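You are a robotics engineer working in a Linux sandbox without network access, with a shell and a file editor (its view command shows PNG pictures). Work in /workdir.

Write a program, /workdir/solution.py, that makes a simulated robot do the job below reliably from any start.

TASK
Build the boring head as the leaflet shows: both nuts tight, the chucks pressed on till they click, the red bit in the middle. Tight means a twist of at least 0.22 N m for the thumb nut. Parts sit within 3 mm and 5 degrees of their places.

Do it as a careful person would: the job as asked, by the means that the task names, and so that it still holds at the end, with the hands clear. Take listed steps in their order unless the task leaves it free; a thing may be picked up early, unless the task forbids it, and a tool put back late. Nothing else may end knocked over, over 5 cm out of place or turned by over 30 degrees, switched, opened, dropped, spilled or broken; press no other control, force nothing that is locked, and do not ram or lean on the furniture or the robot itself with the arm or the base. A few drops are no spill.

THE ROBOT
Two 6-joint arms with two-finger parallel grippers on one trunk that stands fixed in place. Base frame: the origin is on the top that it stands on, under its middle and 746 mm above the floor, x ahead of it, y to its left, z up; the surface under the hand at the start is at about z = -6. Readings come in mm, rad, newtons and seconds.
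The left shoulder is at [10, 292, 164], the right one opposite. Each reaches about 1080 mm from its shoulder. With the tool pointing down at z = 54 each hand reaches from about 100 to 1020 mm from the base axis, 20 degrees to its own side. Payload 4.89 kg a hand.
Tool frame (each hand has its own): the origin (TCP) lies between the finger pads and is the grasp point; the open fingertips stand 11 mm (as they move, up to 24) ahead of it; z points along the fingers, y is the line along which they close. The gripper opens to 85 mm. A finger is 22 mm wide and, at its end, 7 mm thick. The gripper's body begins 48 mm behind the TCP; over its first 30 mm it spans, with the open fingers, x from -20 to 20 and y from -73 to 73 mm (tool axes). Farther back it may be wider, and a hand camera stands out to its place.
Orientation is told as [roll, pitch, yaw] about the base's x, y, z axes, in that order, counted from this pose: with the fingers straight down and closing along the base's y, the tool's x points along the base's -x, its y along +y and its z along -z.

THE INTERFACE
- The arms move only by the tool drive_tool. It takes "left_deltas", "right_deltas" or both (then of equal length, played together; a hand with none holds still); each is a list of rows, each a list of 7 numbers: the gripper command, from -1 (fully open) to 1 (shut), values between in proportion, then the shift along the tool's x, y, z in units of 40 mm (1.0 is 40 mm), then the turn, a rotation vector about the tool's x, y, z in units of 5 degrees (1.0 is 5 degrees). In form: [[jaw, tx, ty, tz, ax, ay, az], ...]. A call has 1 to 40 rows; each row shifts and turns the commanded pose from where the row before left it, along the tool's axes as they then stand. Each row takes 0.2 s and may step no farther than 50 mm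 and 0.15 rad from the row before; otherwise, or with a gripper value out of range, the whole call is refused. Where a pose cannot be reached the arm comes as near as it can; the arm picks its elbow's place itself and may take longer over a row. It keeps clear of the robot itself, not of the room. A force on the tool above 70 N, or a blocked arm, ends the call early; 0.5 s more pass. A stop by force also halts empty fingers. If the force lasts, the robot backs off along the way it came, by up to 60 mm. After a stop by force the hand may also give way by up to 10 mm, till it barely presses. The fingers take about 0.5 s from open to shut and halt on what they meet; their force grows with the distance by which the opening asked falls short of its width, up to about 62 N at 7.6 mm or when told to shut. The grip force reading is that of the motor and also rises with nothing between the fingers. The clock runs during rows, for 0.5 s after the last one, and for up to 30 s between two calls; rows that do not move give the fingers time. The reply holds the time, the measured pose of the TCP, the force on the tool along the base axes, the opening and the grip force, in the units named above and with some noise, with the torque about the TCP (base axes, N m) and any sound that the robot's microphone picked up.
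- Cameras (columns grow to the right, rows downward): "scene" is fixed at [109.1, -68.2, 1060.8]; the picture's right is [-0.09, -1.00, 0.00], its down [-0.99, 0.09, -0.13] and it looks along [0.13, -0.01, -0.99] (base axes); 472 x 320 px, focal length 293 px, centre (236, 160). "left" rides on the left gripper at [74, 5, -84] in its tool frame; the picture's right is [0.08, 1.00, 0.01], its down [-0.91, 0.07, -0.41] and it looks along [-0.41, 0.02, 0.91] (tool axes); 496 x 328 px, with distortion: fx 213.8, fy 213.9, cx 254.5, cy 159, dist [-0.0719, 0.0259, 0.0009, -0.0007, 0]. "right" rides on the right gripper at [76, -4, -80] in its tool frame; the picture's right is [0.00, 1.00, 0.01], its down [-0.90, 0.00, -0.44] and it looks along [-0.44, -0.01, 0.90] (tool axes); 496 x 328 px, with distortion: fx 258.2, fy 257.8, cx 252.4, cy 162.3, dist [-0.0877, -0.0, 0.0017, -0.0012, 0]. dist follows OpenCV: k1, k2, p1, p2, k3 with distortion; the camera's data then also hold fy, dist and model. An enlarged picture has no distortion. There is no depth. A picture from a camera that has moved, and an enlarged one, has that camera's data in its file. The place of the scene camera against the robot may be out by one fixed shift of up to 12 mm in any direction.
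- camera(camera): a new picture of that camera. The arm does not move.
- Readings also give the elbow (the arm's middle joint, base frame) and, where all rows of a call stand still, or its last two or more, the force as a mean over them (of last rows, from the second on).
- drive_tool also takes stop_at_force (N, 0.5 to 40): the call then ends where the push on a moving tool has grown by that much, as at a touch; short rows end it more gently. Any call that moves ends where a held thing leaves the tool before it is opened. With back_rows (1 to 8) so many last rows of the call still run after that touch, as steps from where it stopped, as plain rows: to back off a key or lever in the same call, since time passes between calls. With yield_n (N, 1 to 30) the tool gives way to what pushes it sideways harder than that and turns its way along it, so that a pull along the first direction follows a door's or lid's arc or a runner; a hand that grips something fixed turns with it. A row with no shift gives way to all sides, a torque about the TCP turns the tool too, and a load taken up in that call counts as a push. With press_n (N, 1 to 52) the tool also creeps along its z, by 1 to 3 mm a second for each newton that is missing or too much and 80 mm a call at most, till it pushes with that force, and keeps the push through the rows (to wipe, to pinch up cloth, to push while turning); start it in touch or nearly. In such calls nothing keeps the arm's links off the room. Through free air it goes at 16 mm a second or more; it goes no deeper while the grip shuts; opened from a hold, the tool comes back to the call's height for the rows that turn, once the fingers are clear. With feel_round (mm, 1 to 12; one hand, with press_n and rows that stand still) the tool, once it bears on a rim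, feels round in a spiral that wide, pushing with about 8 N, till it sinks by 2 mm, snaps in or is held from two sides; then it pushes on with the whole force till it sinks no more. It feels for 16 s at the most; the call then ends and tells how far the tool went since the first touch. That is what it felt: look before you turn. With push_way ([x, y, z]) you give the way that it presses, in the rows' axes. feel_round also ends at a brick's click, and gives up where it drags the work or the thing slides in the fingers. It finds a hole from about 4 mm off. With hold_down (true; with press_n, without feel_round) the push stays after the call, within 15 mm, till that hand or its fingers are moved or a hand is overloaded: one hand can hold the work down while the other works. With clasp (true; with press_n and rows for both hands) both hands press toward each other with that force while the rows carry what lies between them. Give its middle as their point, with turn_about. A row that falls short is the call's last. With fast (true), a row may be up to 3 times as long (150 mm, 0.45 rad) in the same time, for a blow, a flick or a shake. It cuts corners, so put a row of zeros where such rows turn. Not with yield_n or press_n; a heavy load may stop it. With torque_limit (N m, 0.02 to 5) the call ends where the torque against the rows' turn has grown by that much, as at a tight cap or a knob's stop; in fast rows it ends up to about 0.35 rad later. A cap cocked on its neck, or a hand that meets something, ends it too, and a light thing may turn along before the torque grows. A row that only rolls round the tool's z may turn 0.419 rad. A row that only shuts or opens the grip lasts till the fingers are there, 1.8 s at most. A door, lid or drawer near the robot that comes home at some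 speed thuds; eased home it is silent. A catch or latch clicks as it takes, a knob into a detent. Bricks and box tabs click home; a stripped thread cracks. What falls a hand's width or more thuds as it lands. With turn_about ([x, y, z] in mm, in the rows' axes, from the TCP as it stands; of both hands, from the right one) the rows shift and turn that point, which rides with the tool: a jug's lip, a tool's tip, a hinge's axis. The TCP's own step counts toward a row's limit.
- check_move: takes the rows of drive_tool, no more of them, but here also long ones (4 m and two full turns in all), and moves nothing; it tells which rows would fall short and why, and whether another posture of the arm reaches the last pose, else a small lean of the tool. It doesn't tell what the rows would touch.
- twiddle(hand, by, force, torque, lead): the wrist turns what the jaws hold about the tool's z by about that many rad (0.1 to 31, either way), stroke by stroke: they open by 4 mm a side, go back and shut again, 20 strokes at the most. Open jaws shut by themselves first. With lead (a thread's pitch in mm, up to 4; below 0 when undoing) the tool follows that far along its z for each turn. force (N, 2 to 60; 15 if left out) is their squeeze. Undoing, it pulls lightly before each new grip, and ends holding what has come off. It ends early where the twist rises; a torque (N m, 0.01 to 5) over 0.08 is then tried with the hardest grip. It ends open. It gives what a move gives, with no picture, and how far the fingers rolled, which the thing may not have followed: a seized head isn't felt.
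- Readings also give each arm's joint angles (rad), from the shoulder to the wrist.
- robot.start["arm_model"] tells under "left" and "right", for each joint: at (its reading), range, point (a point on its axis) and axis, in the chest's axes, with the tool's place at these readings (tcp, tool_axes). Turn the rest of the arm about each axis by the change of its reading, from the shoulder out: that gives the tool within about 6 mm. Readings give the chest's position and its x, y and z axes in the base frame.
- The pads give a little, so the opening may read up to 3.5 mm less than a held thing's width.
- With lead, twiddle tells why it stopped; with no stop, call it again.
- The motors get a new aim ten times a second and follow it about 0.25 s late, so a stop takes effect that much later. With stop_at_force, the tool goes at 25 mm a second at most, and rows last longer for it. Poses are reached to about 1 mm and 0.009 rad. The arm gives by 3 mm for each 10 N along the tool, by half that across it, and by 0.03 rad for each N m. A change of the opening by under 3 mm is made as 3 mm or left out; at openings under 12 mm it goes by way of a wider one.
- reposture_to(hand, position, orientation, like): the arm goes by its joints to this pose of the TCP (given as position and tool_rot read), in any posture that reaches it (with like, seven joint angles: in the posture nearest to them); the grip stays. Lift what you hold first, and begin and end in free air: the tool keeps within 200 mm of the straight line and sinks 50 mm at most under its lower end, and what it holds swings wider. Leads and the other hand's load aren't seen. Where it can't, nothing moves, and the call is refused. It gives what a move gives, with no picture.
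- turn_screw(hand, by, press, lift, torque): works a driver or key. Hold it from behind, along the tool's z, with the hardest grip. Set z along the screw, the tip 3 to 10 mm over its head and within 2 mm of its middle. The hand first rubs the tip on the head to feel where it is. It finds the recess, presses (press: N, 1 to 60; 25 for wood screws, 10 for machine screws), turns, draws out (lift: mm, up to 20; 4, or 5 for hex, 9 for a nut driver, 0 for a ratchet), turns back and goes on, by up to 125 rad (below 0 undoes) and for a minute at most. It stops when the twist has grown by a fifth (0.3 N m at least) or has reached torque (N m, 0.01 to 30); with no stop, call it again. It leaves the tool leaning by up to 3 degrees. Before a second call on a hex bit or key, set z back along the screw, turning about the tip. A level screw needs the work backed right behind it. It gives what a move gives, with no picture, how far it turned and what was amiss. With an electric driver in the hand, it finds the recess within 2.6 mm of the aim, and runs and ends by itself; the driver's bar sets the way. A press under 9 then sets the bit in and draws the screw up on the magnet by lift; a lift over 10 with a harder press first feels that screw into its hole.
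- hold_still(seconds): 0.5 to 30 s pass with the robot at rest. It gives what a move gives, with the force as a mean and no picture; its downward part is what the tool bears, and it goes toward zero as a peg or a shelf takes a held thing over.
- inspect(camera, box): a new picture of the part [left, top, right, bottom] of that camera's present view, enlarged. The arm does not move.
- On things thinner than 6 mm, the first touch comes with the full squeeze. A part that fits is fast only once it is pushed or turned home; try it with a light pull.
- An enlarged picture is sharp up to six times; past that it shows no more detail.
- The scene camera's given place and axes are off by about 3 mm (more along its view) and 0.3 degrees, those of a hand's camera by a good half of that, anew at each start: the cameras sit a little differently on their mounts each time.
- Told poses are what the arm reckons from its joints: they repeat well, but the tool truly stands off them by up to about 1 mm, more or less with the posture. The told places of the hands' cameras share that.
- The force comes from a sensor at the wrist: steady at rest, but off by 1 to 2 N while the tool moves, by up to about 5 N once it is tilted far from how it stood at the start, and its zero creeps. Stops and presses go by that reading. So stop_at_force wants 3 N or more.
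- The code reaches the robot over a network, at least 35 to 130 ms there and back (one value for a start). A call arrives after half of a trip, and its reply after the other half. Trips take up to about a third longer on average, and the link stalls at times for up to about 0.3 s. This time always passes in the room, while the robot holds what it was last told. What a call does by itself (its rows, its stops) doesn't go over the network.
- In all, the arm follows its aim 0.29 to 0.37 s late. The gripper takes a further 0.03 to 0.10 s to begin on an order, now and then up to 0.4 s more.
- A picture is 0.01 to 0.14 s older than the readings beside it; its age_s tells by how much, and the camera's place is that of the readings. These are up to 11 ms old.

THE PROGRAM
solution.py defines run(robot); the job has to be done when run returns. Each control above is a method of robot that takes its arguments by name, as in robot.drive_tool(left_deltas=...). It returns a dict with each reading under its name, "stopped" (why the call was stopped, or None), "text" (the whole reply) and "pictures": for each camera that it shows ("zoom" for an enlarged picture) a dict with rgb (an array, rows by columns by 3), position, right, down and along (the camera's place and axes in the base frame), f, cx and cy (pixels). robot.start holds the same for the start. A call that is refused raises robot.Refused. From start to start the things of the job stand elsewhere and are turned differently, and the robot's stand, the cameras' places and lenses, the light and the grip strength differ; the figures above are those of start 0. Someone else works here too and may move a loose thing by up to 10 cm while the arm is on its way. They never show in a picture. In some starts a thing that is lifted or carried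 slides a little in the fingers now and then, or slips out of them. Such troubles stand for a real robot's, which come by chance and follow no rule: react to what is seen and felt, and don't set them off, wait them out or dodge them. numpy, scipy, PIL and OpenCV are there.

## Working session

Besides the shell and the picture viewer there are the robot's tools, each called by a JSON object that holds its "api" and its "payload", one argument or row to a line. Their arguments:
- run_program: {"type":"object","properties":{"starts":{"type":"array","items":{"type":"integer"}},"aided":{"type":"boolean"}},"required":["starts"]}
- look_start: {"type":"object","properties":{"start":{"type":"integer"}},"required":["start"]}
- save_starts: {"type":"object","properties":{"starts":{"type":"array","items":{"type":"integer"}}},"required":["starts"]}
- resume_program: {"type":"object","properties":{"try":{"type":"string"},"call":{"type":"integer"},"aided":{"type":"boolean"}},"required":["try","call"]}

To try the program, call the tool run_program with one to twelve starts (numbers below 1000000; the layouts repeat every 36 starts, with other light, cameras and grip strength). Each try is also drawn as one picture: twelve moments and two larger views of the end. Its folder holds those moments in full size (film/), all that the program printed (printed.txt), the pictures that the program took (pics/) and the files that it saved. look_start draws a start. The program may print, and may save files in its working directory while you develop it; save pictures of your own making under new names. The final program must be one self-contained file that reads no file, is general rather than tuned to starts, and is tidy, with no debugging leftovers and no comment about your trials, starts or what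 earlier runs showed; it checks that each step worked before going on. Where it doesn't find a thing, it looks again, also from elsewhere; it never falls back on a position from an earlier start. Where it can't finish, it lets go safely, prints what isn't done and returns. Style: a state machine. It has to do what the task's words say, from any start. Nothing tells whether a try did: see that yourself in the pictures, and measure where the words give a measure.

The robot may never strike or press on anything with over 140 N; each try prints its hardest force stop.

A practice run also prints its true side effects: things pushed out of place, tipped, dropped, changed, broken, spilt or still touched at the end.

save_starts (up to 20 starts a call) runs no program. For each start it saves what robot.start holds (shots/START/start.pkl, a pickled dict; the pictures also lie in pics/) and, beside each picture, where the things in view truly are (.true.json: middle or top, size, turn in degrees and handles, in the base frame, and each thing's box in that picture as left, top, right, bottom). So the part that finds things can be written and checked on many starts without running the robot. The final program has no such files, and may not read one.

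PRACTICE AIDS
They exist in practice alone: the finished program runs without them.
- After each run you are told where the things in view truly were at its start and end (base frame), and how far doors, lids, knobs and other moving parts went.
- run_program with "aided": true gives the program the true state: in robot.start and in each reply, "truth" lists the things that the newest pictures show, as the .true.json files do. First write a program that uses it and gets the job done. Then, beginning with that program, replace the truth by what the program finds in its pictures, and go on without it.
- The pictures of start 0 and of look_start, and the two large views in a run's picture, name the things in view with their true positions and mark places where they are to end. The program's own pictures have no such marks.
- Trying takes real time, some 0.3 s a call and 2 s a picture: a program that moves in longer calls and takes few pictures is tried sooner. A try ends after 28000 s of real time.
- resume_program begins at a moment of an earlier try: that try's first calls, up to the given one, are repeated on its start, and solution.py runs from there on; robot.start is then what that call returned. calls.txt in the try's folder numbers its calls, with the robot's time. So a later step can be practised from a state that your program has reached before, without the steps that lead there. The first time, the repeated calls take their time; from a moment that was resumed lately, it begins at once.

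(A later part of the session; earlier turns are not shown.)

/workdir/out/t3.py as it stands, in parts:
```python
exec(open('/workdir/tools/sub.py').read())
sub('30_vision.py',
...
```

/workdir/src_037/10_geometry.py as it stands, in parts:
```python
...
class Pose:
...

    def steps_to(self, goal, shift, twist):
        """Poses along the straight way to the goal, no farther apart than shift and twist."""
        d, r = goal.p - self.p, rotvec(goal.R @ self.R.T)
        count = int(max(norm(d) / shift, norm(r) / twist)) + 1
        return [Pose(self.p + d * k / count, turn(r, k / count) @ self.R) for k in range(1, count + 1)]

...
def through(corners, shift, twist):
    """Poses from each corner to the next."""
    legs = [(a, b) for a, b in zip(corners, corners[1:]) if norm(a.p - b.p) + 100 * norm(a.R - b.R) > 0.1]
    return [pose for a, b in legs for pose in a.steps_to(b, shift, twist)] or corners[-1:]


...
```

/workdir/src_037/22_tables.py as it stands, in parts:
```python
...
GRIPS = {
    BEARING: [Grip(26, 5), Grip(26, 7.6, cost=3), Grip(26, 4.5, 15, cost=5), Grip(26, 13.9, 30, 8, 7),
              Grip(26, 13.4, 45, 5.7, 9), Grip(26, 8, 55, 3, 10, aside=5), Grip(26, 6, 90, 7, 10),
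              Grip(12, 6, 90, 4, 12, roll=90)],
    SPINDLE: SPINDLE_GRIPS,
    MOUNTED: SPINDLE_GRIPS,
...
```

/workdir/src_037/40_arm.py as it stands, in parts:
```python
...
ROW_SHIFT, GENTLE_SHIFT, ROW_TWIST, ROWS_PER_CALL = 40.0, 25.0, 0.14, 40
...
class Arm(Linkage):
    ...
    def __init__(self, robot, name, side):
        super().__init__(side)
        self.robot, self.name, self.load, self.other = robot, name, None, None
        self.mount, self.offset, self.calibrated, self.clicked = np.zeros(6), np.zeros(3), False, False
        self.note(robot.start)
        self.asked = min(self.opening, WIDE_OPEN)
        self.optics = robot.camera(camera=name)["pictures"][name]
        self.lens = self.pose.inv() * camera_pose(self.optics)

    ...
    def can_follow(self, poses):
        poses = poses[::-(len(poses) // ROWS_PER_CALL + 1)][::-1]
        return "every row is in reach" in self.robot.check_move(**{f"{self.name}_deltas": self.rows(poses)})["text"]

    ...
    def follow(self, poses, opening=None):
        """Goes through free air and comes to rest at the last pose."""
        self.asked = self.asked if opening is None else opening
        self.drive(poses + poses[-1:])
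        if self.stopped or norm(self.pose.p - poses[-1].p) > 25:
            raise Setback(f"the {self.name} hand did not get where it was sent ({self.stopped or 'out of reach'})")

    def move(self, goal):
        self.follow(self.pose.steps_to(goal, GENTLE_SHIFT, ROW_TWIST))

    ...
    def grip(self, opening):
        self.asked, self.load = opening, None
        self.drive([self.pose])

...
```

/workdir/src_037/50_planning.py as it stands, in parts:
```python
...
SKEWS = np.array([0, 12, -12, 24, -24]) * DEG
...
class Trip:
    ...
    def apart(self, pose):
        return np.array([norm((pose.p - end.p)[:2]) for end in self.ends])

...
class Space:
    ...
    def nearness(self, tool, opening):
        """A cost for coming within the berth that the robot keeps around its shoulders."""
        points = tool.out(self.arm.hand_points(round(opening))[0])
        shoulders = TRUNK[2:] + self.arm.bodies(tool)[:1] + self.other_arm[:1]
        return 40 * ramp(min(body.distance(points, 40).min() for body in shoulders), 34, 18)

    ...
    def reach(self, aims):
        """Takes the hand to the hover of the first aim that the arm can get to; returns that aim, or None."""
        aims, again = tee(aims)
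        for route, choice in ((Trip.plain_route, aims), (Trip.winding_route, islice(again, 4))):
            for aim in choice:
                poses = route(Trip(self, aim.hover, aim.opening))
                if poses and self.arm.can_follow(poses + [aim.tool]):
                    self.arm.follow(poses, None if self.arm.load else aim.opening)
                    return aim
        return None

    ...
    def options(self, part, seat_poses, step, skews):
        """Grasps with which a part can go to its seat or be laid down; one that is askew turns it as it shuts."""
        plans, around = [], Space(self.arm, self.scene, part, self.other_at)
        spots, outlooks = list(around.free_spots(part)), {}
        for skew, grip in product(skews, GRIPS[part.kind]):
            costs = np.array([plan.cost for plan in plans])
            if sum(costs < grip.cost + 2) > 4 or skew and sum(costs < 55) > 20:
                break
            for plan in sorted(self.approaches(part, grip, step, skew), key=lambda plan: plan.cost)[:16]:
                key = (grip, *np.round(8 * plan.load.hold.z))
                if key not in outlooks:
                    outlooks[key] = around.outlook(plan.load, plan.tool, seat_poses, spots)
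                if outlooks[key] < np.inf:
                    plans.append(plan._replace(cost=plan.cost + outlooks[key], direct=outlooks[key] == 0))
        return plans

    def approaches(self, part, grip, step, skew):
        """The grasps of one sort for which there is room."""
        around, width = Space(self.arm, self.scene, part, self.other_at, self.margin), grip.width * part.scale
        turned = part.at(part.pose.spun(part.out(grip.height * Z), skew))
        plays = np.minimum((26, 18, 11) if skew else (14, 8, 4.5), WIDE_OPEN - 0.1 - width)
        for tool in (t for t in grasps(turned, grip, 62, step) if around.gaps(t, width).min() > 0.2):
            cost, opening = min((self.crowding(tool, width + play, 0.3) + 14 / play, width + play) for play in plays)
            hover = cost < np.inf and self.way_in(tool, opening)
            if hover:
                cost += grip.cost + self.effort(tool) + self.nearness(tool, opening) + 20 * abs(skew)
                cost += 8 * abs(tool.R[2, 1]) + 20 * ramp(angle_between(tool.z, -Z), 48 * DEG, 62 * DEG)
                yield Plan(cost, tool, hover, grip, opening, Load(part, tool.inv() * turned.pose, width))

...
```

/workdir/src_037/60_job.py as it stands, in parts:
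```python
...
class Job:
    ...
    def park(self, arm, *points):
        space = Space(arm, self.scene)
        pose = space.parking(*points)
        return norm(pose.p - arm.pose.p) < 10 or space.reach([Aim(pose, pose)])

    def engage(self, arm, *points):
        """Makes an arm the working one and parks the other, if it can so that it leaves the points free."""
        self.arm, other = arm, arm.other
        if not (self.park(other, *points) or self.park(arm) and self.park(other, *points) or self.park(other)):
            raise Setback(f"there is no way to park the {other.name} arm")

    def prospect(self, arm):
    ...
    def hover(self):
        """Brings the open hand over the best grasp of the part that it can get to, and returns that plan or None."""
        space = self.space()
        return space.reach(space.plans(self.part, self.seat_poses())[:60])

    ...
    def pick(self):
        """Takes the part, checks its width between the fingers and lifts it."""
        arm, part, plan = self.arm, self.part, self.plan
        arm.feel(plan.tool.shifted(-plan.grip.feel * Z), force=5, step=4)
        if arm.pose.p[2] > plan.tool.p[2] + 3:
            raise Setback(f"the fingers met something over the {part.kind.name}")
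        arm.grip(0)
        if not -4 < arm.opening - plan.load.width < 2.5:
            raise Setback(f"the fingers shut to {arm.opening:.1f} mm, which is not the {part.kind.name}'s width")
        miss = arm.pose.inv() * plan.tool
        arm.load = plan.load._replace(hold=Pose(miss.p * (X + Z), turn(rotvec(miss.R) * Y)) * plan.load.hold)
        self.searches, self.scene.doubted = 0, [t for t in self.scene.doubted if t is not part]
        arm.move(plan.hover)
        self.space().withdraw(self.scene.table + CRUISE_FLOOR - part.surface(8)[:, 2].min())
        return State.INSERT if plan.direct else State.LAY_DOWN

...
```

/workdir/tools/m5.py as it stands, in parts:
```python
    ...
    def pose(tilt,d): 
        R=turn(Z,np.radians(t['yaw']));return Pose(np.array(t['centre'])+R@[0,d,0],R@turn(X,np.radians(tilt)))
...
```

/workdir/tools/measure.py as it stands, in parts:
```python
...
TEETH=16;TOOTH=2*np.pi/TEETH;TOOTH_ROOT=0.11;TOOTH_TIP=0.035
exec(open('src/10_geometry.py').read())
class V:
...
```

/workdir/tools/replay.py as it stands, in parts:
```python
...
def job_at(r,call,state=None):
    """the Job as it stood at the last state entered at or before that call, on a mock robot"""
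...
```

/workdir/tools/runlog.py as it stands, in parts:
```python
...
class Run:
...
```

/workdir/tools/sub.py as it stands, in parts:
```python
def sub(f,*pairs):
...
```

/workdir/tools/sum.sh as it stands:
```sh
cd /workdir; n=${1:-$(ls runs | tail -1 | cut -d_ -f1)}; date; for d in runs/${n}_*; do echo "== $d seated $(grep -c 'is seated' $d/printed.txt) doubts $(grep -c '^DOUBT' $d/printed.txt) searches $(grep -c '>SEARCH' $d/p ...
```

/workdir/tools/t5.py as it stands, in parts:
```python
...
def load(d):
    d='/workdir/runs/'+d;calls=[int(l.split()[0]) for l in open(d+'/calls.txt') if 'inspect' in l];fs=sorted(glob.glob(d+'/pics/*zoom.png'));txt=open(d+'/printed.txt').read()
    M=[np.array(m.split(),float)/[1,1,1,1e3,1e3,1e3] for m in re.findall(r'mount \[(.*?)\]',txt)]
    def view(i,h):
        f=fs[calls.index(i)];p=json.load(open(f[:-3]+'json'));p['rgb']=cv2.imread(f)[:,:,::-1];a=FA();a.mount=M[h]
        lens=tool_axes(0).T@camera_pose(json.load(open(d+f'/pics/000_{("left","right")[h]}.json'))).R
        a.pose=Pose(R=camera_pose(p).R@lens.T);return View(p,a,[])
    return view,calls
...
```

```bash
cd /workdir && export OMP_NUM_THREADS=1 OPENBLAS_NUM_THREADS=1 && cat > /tmp/s.py <<'E'
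exec(open('/workdir/tools/sub.py').read())
sub('50_planning.py',
'''        for skew, grip in product(skews, GRIPS[part.kind]):
            costs''','''        for skew, grip in product(skews, GRIPS[part.kind]):
            if grip.roll and abs(skew) > SKEWS[1]:
                continue
            costs''',
'self.nearness(tool, opening) + 20 * abs(skew)','self.nearness(tool, opening) + 40 * abs(skew)',
'''                    self.arm.follow(poses, None if self.arm.load else aim.opening)''',
'''                    self.arm.last_trip = [self.arm.pose] + poses
                    self.arm.follow(poses, None if self.arm.load else aim.opening)''')
sub('40_arm.py',
'''        self.robot, self.name, self.load, self.other = robot, name, None, None
''','''        self.robot, self.name, self.load, self.other, self.last_trip = robot, name, None, None, []
''',
'''    def move(self, goal):
''','''    def retrace(self):
        """Goes back along as much of its last trip as it has made, if the other arm leaves room for that."""
        trip, self.last_trip = self.last_trip or [self.pose], []
        nearest = np.argmin([self.pose.apart(pose) for pose in trip])
        poses = through([self.pose, *trip[nearest::-1]], ROW_SHIFT, ROW_TWIST)
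        if self.can_follow(poses):
            self.follow(poses)

    def move(self, goal):
''')
sub('10_geometry.py',
'''    def steps_to(self, goal, shift, twist):''','''    def apart(self, other):
        """About how far a hand's points would move from one pose to the other."""
        return norm(self.p - other.p) + 100 * norm(self.R - other.R)

    def steps_to(self, goal, shift, twist):''',
'if norm(a.p - b.p) + 100 * norm(a.R - b.R) > 0.1]','if a.apart(b) > 0.1]')
sub('60_job.py','''self.park(other, *points) or self.park(other)):
''','''self.park(other, *points) or self.park(other)):
            other.retrace()
''')
E
python3 /tmp/s.py && python3 tools/mkres.py 037_start123 754 3 && sh tools/exp.sh res && grep -n "^ *75[3-5]\b" runs/037_start123/calls.txt | cut -c1-150; head -5 runs/037_start123/calls.txt | cut -c1-200; wc -l runs/037_start123/calls.txt
```

```text
753:753 1764.4 s drive_tool
754:754 1764.6 s inspect
755:755 1785.7 s check_move
1 0.1 s camera
2 0.3 s camera
3 2.2 s drive_tool
4 3.8 s drive_tool
5 4.0 s check_move
868 runs/037_start123/calls.txt
```

{"api": "resume_program", "payload": {
  "try": "037_start123",
  "call": 753,
  "aided": true
}}

```text
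start 123: the program ran to its end; ended at 2158 s after 126 calls; force stops 0; side effects: none; picture: runs/038_start123/film.png
truly, at the start (base frame, mm): ball bearing middle [218.0, 2.0, 5.0], turned -173.0 degrees; geared spindle middle [392.0, 26.0, 30.0], turned -3.0 degrees; ball bearing middle [120.0, -118.0, 5.0], turned -126.0 degrees; geared spindle middle [135.0, 38.0, 30.0], turned -116.0 degrees; ball bearing middle [195.0, 93.0, 5.0], turned 94.0 degrees; geared spindle middle [202.0, 252.0, 30.0], turned 155.0 degrees; red dowel bit middle [339.0, -425.0, 37.0], turned -90.0 degrees; gear cover middle [444.0, -166.0, 13.0], turned 102.0 degrees; thick washer middle [334.0, -253.0, 27.0], turned -87.0 degrees; thick washer middle [340.0, -310.0, 24.0], turned -85.0 degrees; quick chuck middle [479.0, 245.0, 9.0], turned -18.0 degrees; quick chuck middle [103.0, -257.0, 9.0], turned -6.0 degrees; thumb nut middle [182.0, -268.0, 7.0], turned 69.0 degrees; thumb nut middle [361.0, -161.0, 7.0], turned 106.0 degrees; head leaflet middle [635.0, -150.0, 128.0], turned -82.0 degrees
truly, at the end (base frame, mm): geared spindle middle [289.0, -27.0, 54.0], turned -11.0 degrees; black dowel bit middle [339.0, -347.0, 37.0], turned -90.0 degrees; red dowel bit middle [339.0, -425.0, 37.0], turned -90.0 degrees; black dowel bit middle [339.0, -386.0, 37.0], turned -90.0 degrees; gear cover middle [289.0, -67.0, 43.0], turned 90.0 degrees; quick chuck middle [289.0, -106.0, 86.0], turned 90.0 degrees; quick chuck middle [289.0, -67.0, 86.0], turned -98.0 degrees; quick chuck middle [289.0, -27.0, 86.0], turned 34.0 degrees; thumb nut middle [289.0, 19.0, 69.0], turned -170.0 degrees; thumb nut middle [289.0, -153.0, 69.0], turned 137.0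 degrees
```

```bash
cd /workdir; d=$(ls -d runs/* | tail -1); echo $d; grep -v '^$' $d/printed.txt | cut -c1-170 | head -60
```

```text
runs/038_start123
1764s #2 >EXAMINE l chuck
   plans 76 10.9s 65.9 (46, 23, 90, 1.5) o71 False
   plans 32 5.0s 80.4 (46, 23, 90, 1.5) o59 False
   confirm chuck 0.70 [ 181.  -423.7    9. ] t93 y-65 moved [0.8 1.5 0.5] TRUE[ 1.  -0.3  0. ] t93
1793s #10 >APPROACH l chuck
   plans 98 12.7s 62.7 (46, 23, 90, 1.5) o59 False
   confirm chuck 0.72 [ 181.1 -423.8    9. ] t93 y-65 moved [ 0.1 -0.1  0. ] TRUE[ 0.9 -0.2  0. ] t93
   plans 97 13.5s 62.4 (46, 23, 90, 1.5) o59 False
   PLAN 74 (46, 23, 90, 7) o71 lean50 skew12
1827s #15 >PICK l chuck
  #16 dr stop_5 p[ 187.8 -421.4   23.3] F[-1  2  3] o71.1  
PICK: the fingers shut to 47.6 mm, which is not the chuck's width
1832s #17 >RECOVER l chuck
1836s #20 >EXAMINE l chuck
   plans 97 13.1s 62.4 (46, 23, 90, 1.5) o59 False
   plans 44 5.8s 74.0 (46, 23, 90, 1.5) o59 False
   confirm chuck 0.71 [ 175.1 -426.3    9. ] t93 y-68 moved [-6.  -2.5  0. ] TRUE[ 0.9  0.3 -1. ] t92
1875s #29 >APPROACH r chuck
   plans 45 5.8s 71.2 (46, 23, 90, 1.5) o71 False
   confirm chuck 0.70 [ 175.3 -426.3    9. ] t93 y-68 moved [0.1 0.  0. ] TRUE[ 0.7  0.3 -1. ] t92
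   plans 44 5.2s 69.6 (46, 23, 90, 1.5) o71 False
   PLAN 70 (46, 23, 90, 1.5) o71 lean35 skew12
1902s #35 >PICK r chuck
  #36 dr stop_5 p[ 186.8 -423.5   25.7] F[0 0 0] o71.1  
1910s #40 >LAY_DOWN r chuck
  #44 dr stop_4 p[ 415.5 -185.6   31.3] F[-1  0  0] o45.1 TOUCH 
1929s #47 >EXAMINE r chuck
   plans 244 11.3s 35.3 (18, 30, 90, 7) o32 False
   plans 316 11.0s 15.8 (18, 24, 46, -0.5) o32 False
   confirm chuck 0.72 [ 417.3 -183.4    8.9] t93 y-156 moved [ 2.9  1.9 -2.1] TRUE[-0.3  0.4 -0.9] t92
1968s #55 >APPROACH l chuck
   plans 183 9.1s 35.8 (18, 30, 90, 7) o32 False
   confirm chuck 0.69 [ 417.3 -183.4    9. ] t93 y118 moved [-0.1 -0.   0. ] TRUE[-0.3  0.4 -1. ] t92
   plans 182 9.0s 35.7 (18, 30, 90, 7) o32 False
   PLAN 36 (18, 30, 90, 7) o32 lean3 skew0
1992s #60 >PICK l chuck
  #61 dr stop_5 p[ 421.5 -190.1   26. ] F[-1  0  3] o31.9  
1999s #65 >LAY_DOWN l chuck
  #68 dr stop_4 p[ 417.1 -150.9   26.2] F[-1  0  3] o16.0 TOUCH 
2010s #71 >EXAMINE l chuck
   plans 213 13.8s 16.1 (18, 24, 46, -0.5) o32 False
   plans 216 11.8s 16.3 (18, 24, 46, -0.5) o32 False
   confirm chuck 0.73 [ 412.8 -157.7    9. ] t93 y-124 moved [-0.3 -0.  -0.2] TRUE[ 0.2 -0.3 -1. ] t92
2040s #77 >APPROACH l chuck
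   plans 205 14.1s 16.2 (18, 24, 46, -0.5) o32 False
   confirm chuck 0.72 [ 412.8 -157.8    9. ] t93 y-120 moved [ 0.  -0.1 -0. ] TRUE[ 0.2 -0.2 -1. ] t92
   plans 205 14.0s 15.9 (18, 24, 46, -0.5) o32 False
   PLAN 16 (18, 24, 46, -0.5) o32 lean47 skew0
2074s #82 >PICK l chuck
  #83 dr stop_5 p[ 422.5 -140.8   26.2] F[0 2 2] o31.9  
2082s #87 >LAY_DOWN l chuck
  #90 dr stop_4 p[393.2 -50.1  40.3] F[1 2 4] o16.0 TOUCH 
2095s #93 >EXAMINE l chuck
   plans 32 1.8s 1.3 (18, 20, 0, 0) o32 True
   plans 32 1.8s 1.5 (18, 20, 0, 0) o32 True
   confirm chuck 0.74 [383.4 -66.8  21.5] t0 y-119 moved [-0.7 -0.8 -0.2] TRUE[ 0.6  0.8 -0.5] t0
2114s #101 >APPROACH r chuck
   plans 32 1.9s 1.1 (18, 20, 0, 0) o32 True
   confirm chuck 0.77 [383.5 -66.8  21.5] t0 y-0 moved [ 0.1  0.  -0. ] TRUE[ 0.5  0.8 -0.5] t0
   plans 32 2.0s 1.1 (18, 20, 0, 0) o32 True
```

```bash
cd /workdir && export OMP_NUM_THREADS=1 OPENBLAS_NUM_THREADS=1 && cat > /tmp/s.py <<'E'
exec(open('/workdir/tools/sub.py').read())
sub('60_job.py','if not -4 < arm.opening - plan.load.width < 2.5:','if not -4 < arm.opening - plan.load.width < (2.5 if plan.direct else 4):')
E
python3 /tmp/s.py && cat > /tmp/e3.py <<'E'
exec(open('/workdir/tools/replay.py').read())
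r=Run('037_start123');j=job_at(r,822,'APPROACH');j.arm=a=j.arms[0];p0=a.pose
j.part.troubles=2
pl=j.hover();print(pl.cost,a.pose.p,len(a.last_trip));a.retrace();print(a.pose.apart(p0),a.last_trip);a.retrace();print(a.pose.apart(p0))
E
python3 /tmp/e3.py; sh tools/build.sh final; python3 tools/unused.py; awk 'length>120' solution.py; grep -n "print(" solution.py; rm -rf src_039; cp -r src src_039; cp solution.py out/final_039.py
```

```text
55.806777263754405 [ 179.66 -425.05   83.22] 31
1.4368088576017979e-12 []
1.4368088576017979e-12
1964 solution.py
['check', 'examine', 'approach', 'finish', 'insert', 'pick', 'recover', 'survey', 'fasten', 'lay_down', '__mul__', 'calibrate', '_', 'choose', 'peer']
1573:                print(f"{state.name}: {trouble}")
1577:            print(f"Not done: the {seat.kind.name} at {seat.x * self.scene.scale:+.0f} mm along the housing.")
1926:        print(f"The {part.kind.name} at {scene.todo.pop(0).x * scene.scale:+.0f} mm is seated.")
```

{"api": "run_program", "payload": {
  "starts": [148,149,150,151,152,153,154,155,156,157,158,159]
}}

```text
start 148: the simulator could not run this start; take another

start 149: the simulator could not run this start; take another

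start 150: the simulator could not run this start; take another

start 151: the simulator could not run this start; take another

start 152: the simulator could not run this start; take another

start 153: the simulator could not run this start; take another

start 154: the simulator could not run this start; take another

start 155: the simulator could not run this start; take another

start 156: the simulator could not run this start; take another

start 157: the simulator could not run this start; take another

start 158: the simulator could not run this start; take another

start 159: the simulator could not run this start; take another
```

```bash
cd /workdir && sh tools/sum.sh | cut -c1-150; grep -H "Not done" runs/039*/printed.txt | cut -c1-120; cat tools/verify.py
```

```text
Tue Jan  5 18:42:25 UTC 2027
== runs/039_start148 seated 0 doubts 0 searches 0 
== runs/039_start149 seated 0 doubts 0 searches 0 
== runs/039_start150 seated 0 doubts 0 searches 0 
== runs/039_start151 seated 0 doubts 0 searches 0 
== runs/039_start152 seated 0 doubts 0 searches 0 
== runs/039_start153 seated 0 doubts 0 searches 0 
== runs/039_start154 seated 0 doubts 0 searches 0 
== runs/039_start155 seated 0 doubts 0 searches 0 
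== runs/039_start156 seated 0 doubts 0 searches 0 
== runs/039_start157 seated 0 doubts 0 searches 0 
== runs/039_start158 seated 0 doubts 0 searches 0 
== runs/039_start159 seated 0 doubts 0 searches 0 
# per run: snaps heard for each chuck, torque verdicts for each nut, odd sounds
import sys,glob,re
for d in sorted(glob.glob(f'/workdir/runs/{sys.argv[1]}_*')):
    t=open(d+'/printed.txt').read();parts=re.split(r'The (.*?) at (\S+) mm is seated\.',t);out=[]
    for i in range(0,len(parts)-1,3):
        s,k=parts[i],parts[i+1]
        if k=='chuck': out.append('C'+str(s[s.rfind('>INSERT'):].count('heard: snap')))
        if k=='nut': out.append('N'+str(s.count('rose to the torque')))
        if k.startswith('bearing') or k.startswith('spindle'): out.append(k[0]+str(s.count('heard: snap')))
    print(d[14:],' '.join(out),set(re.findall(r'heard: (?!snap)\w+',t)))
```

```bash
cd /workdir && ls -la runs/039_start148 runs/039_start159; ls runs/039_start148/* | head -20; cat runs/039_start148/printed.txt | head; tail -3 runs/039_start148/calls.txt; df -h . /tmp; du -sh runs shots; free -m; ps aux --sort=-rss | head -5 | cut -c1-200
```

```text
runs/039_start148:
total 124
drwxr-xr-x   4 agent agent  4096 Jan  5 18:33 .
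drwxr-xr-x 218 agent agent 12288 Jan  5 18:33 ..
drwxr-xr-x   2 agent agent  4096 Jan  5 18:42 .link
drwxr-xr-x   2 agent agent  4096 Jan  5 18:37 pics
-rw-r--r--   1 agent agent     0 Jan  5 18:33 printed.txt
-rw-r--r--   1 agent agent 99169 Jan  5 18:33 solution.py

runs/039_start159:
total 124
drwxr-xr-x   4 agent agent  4096 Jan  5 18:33 .
drwxr-xr-x 218 agent agent 12288 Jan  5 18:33 ..
drwxr-xr-x   2 agent agent  4096 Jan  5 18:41 .link
drwxr-xr-x   2 agent agent  4096 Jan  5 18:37 pics
-rw-r--r--   1 agent agent     0 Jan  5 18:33 printed.txt
-rw-r--r--   1 agent agent 99169 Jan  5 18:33 solution.py
runs/039_start148/printed.txt
runs/039_start148/solution.py

runs/039_start148/pics:
000_left.json
000_left.png
000_right.json
000_right.png
000_scene.json
000_scene.png
001_left.json
001_left.png
002_right.json
002_right.png
011_zoom.json
011_zoom.png
012_zoom.json
012_zoom.png
013_zoom.json
013_zoom.png
Filesystem      Size  Used Avail Use% Mounted on
/dev/vda        252G   16G   66G  20% /
/dev/vda        252G   16G   66G  20% /
15G	runs
102M	shots
               total        used        free      shared  buff/cache   available
Mem:            3984         390        3578          13         280        3594
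Swap:              0           0           0
USER       PID %CPU %MEM    VSZ   RSS TTY      STAT START   TIME COMMAND
root         1  0.5  0.3  67572 15076 ?        S<Ll Jan04   9:17 /process_api --firecracker-init --addr 0.0.0.0:2024 --max-ws-buffer-size 32768 --block-local-connections --log-vsock-port 5002 --contro
agent    11316  0.0  0.1   7112  4216 ?        R    18:44   0:00 ps aux --sort=-rss
agent      450  0.0  0.0   6320  3684 ?        Ss   Jan04   0:01 bash /dev/fd/3tail: cannot open 'runs/039_start148/calls.txt' for reading: No such file or directory
```

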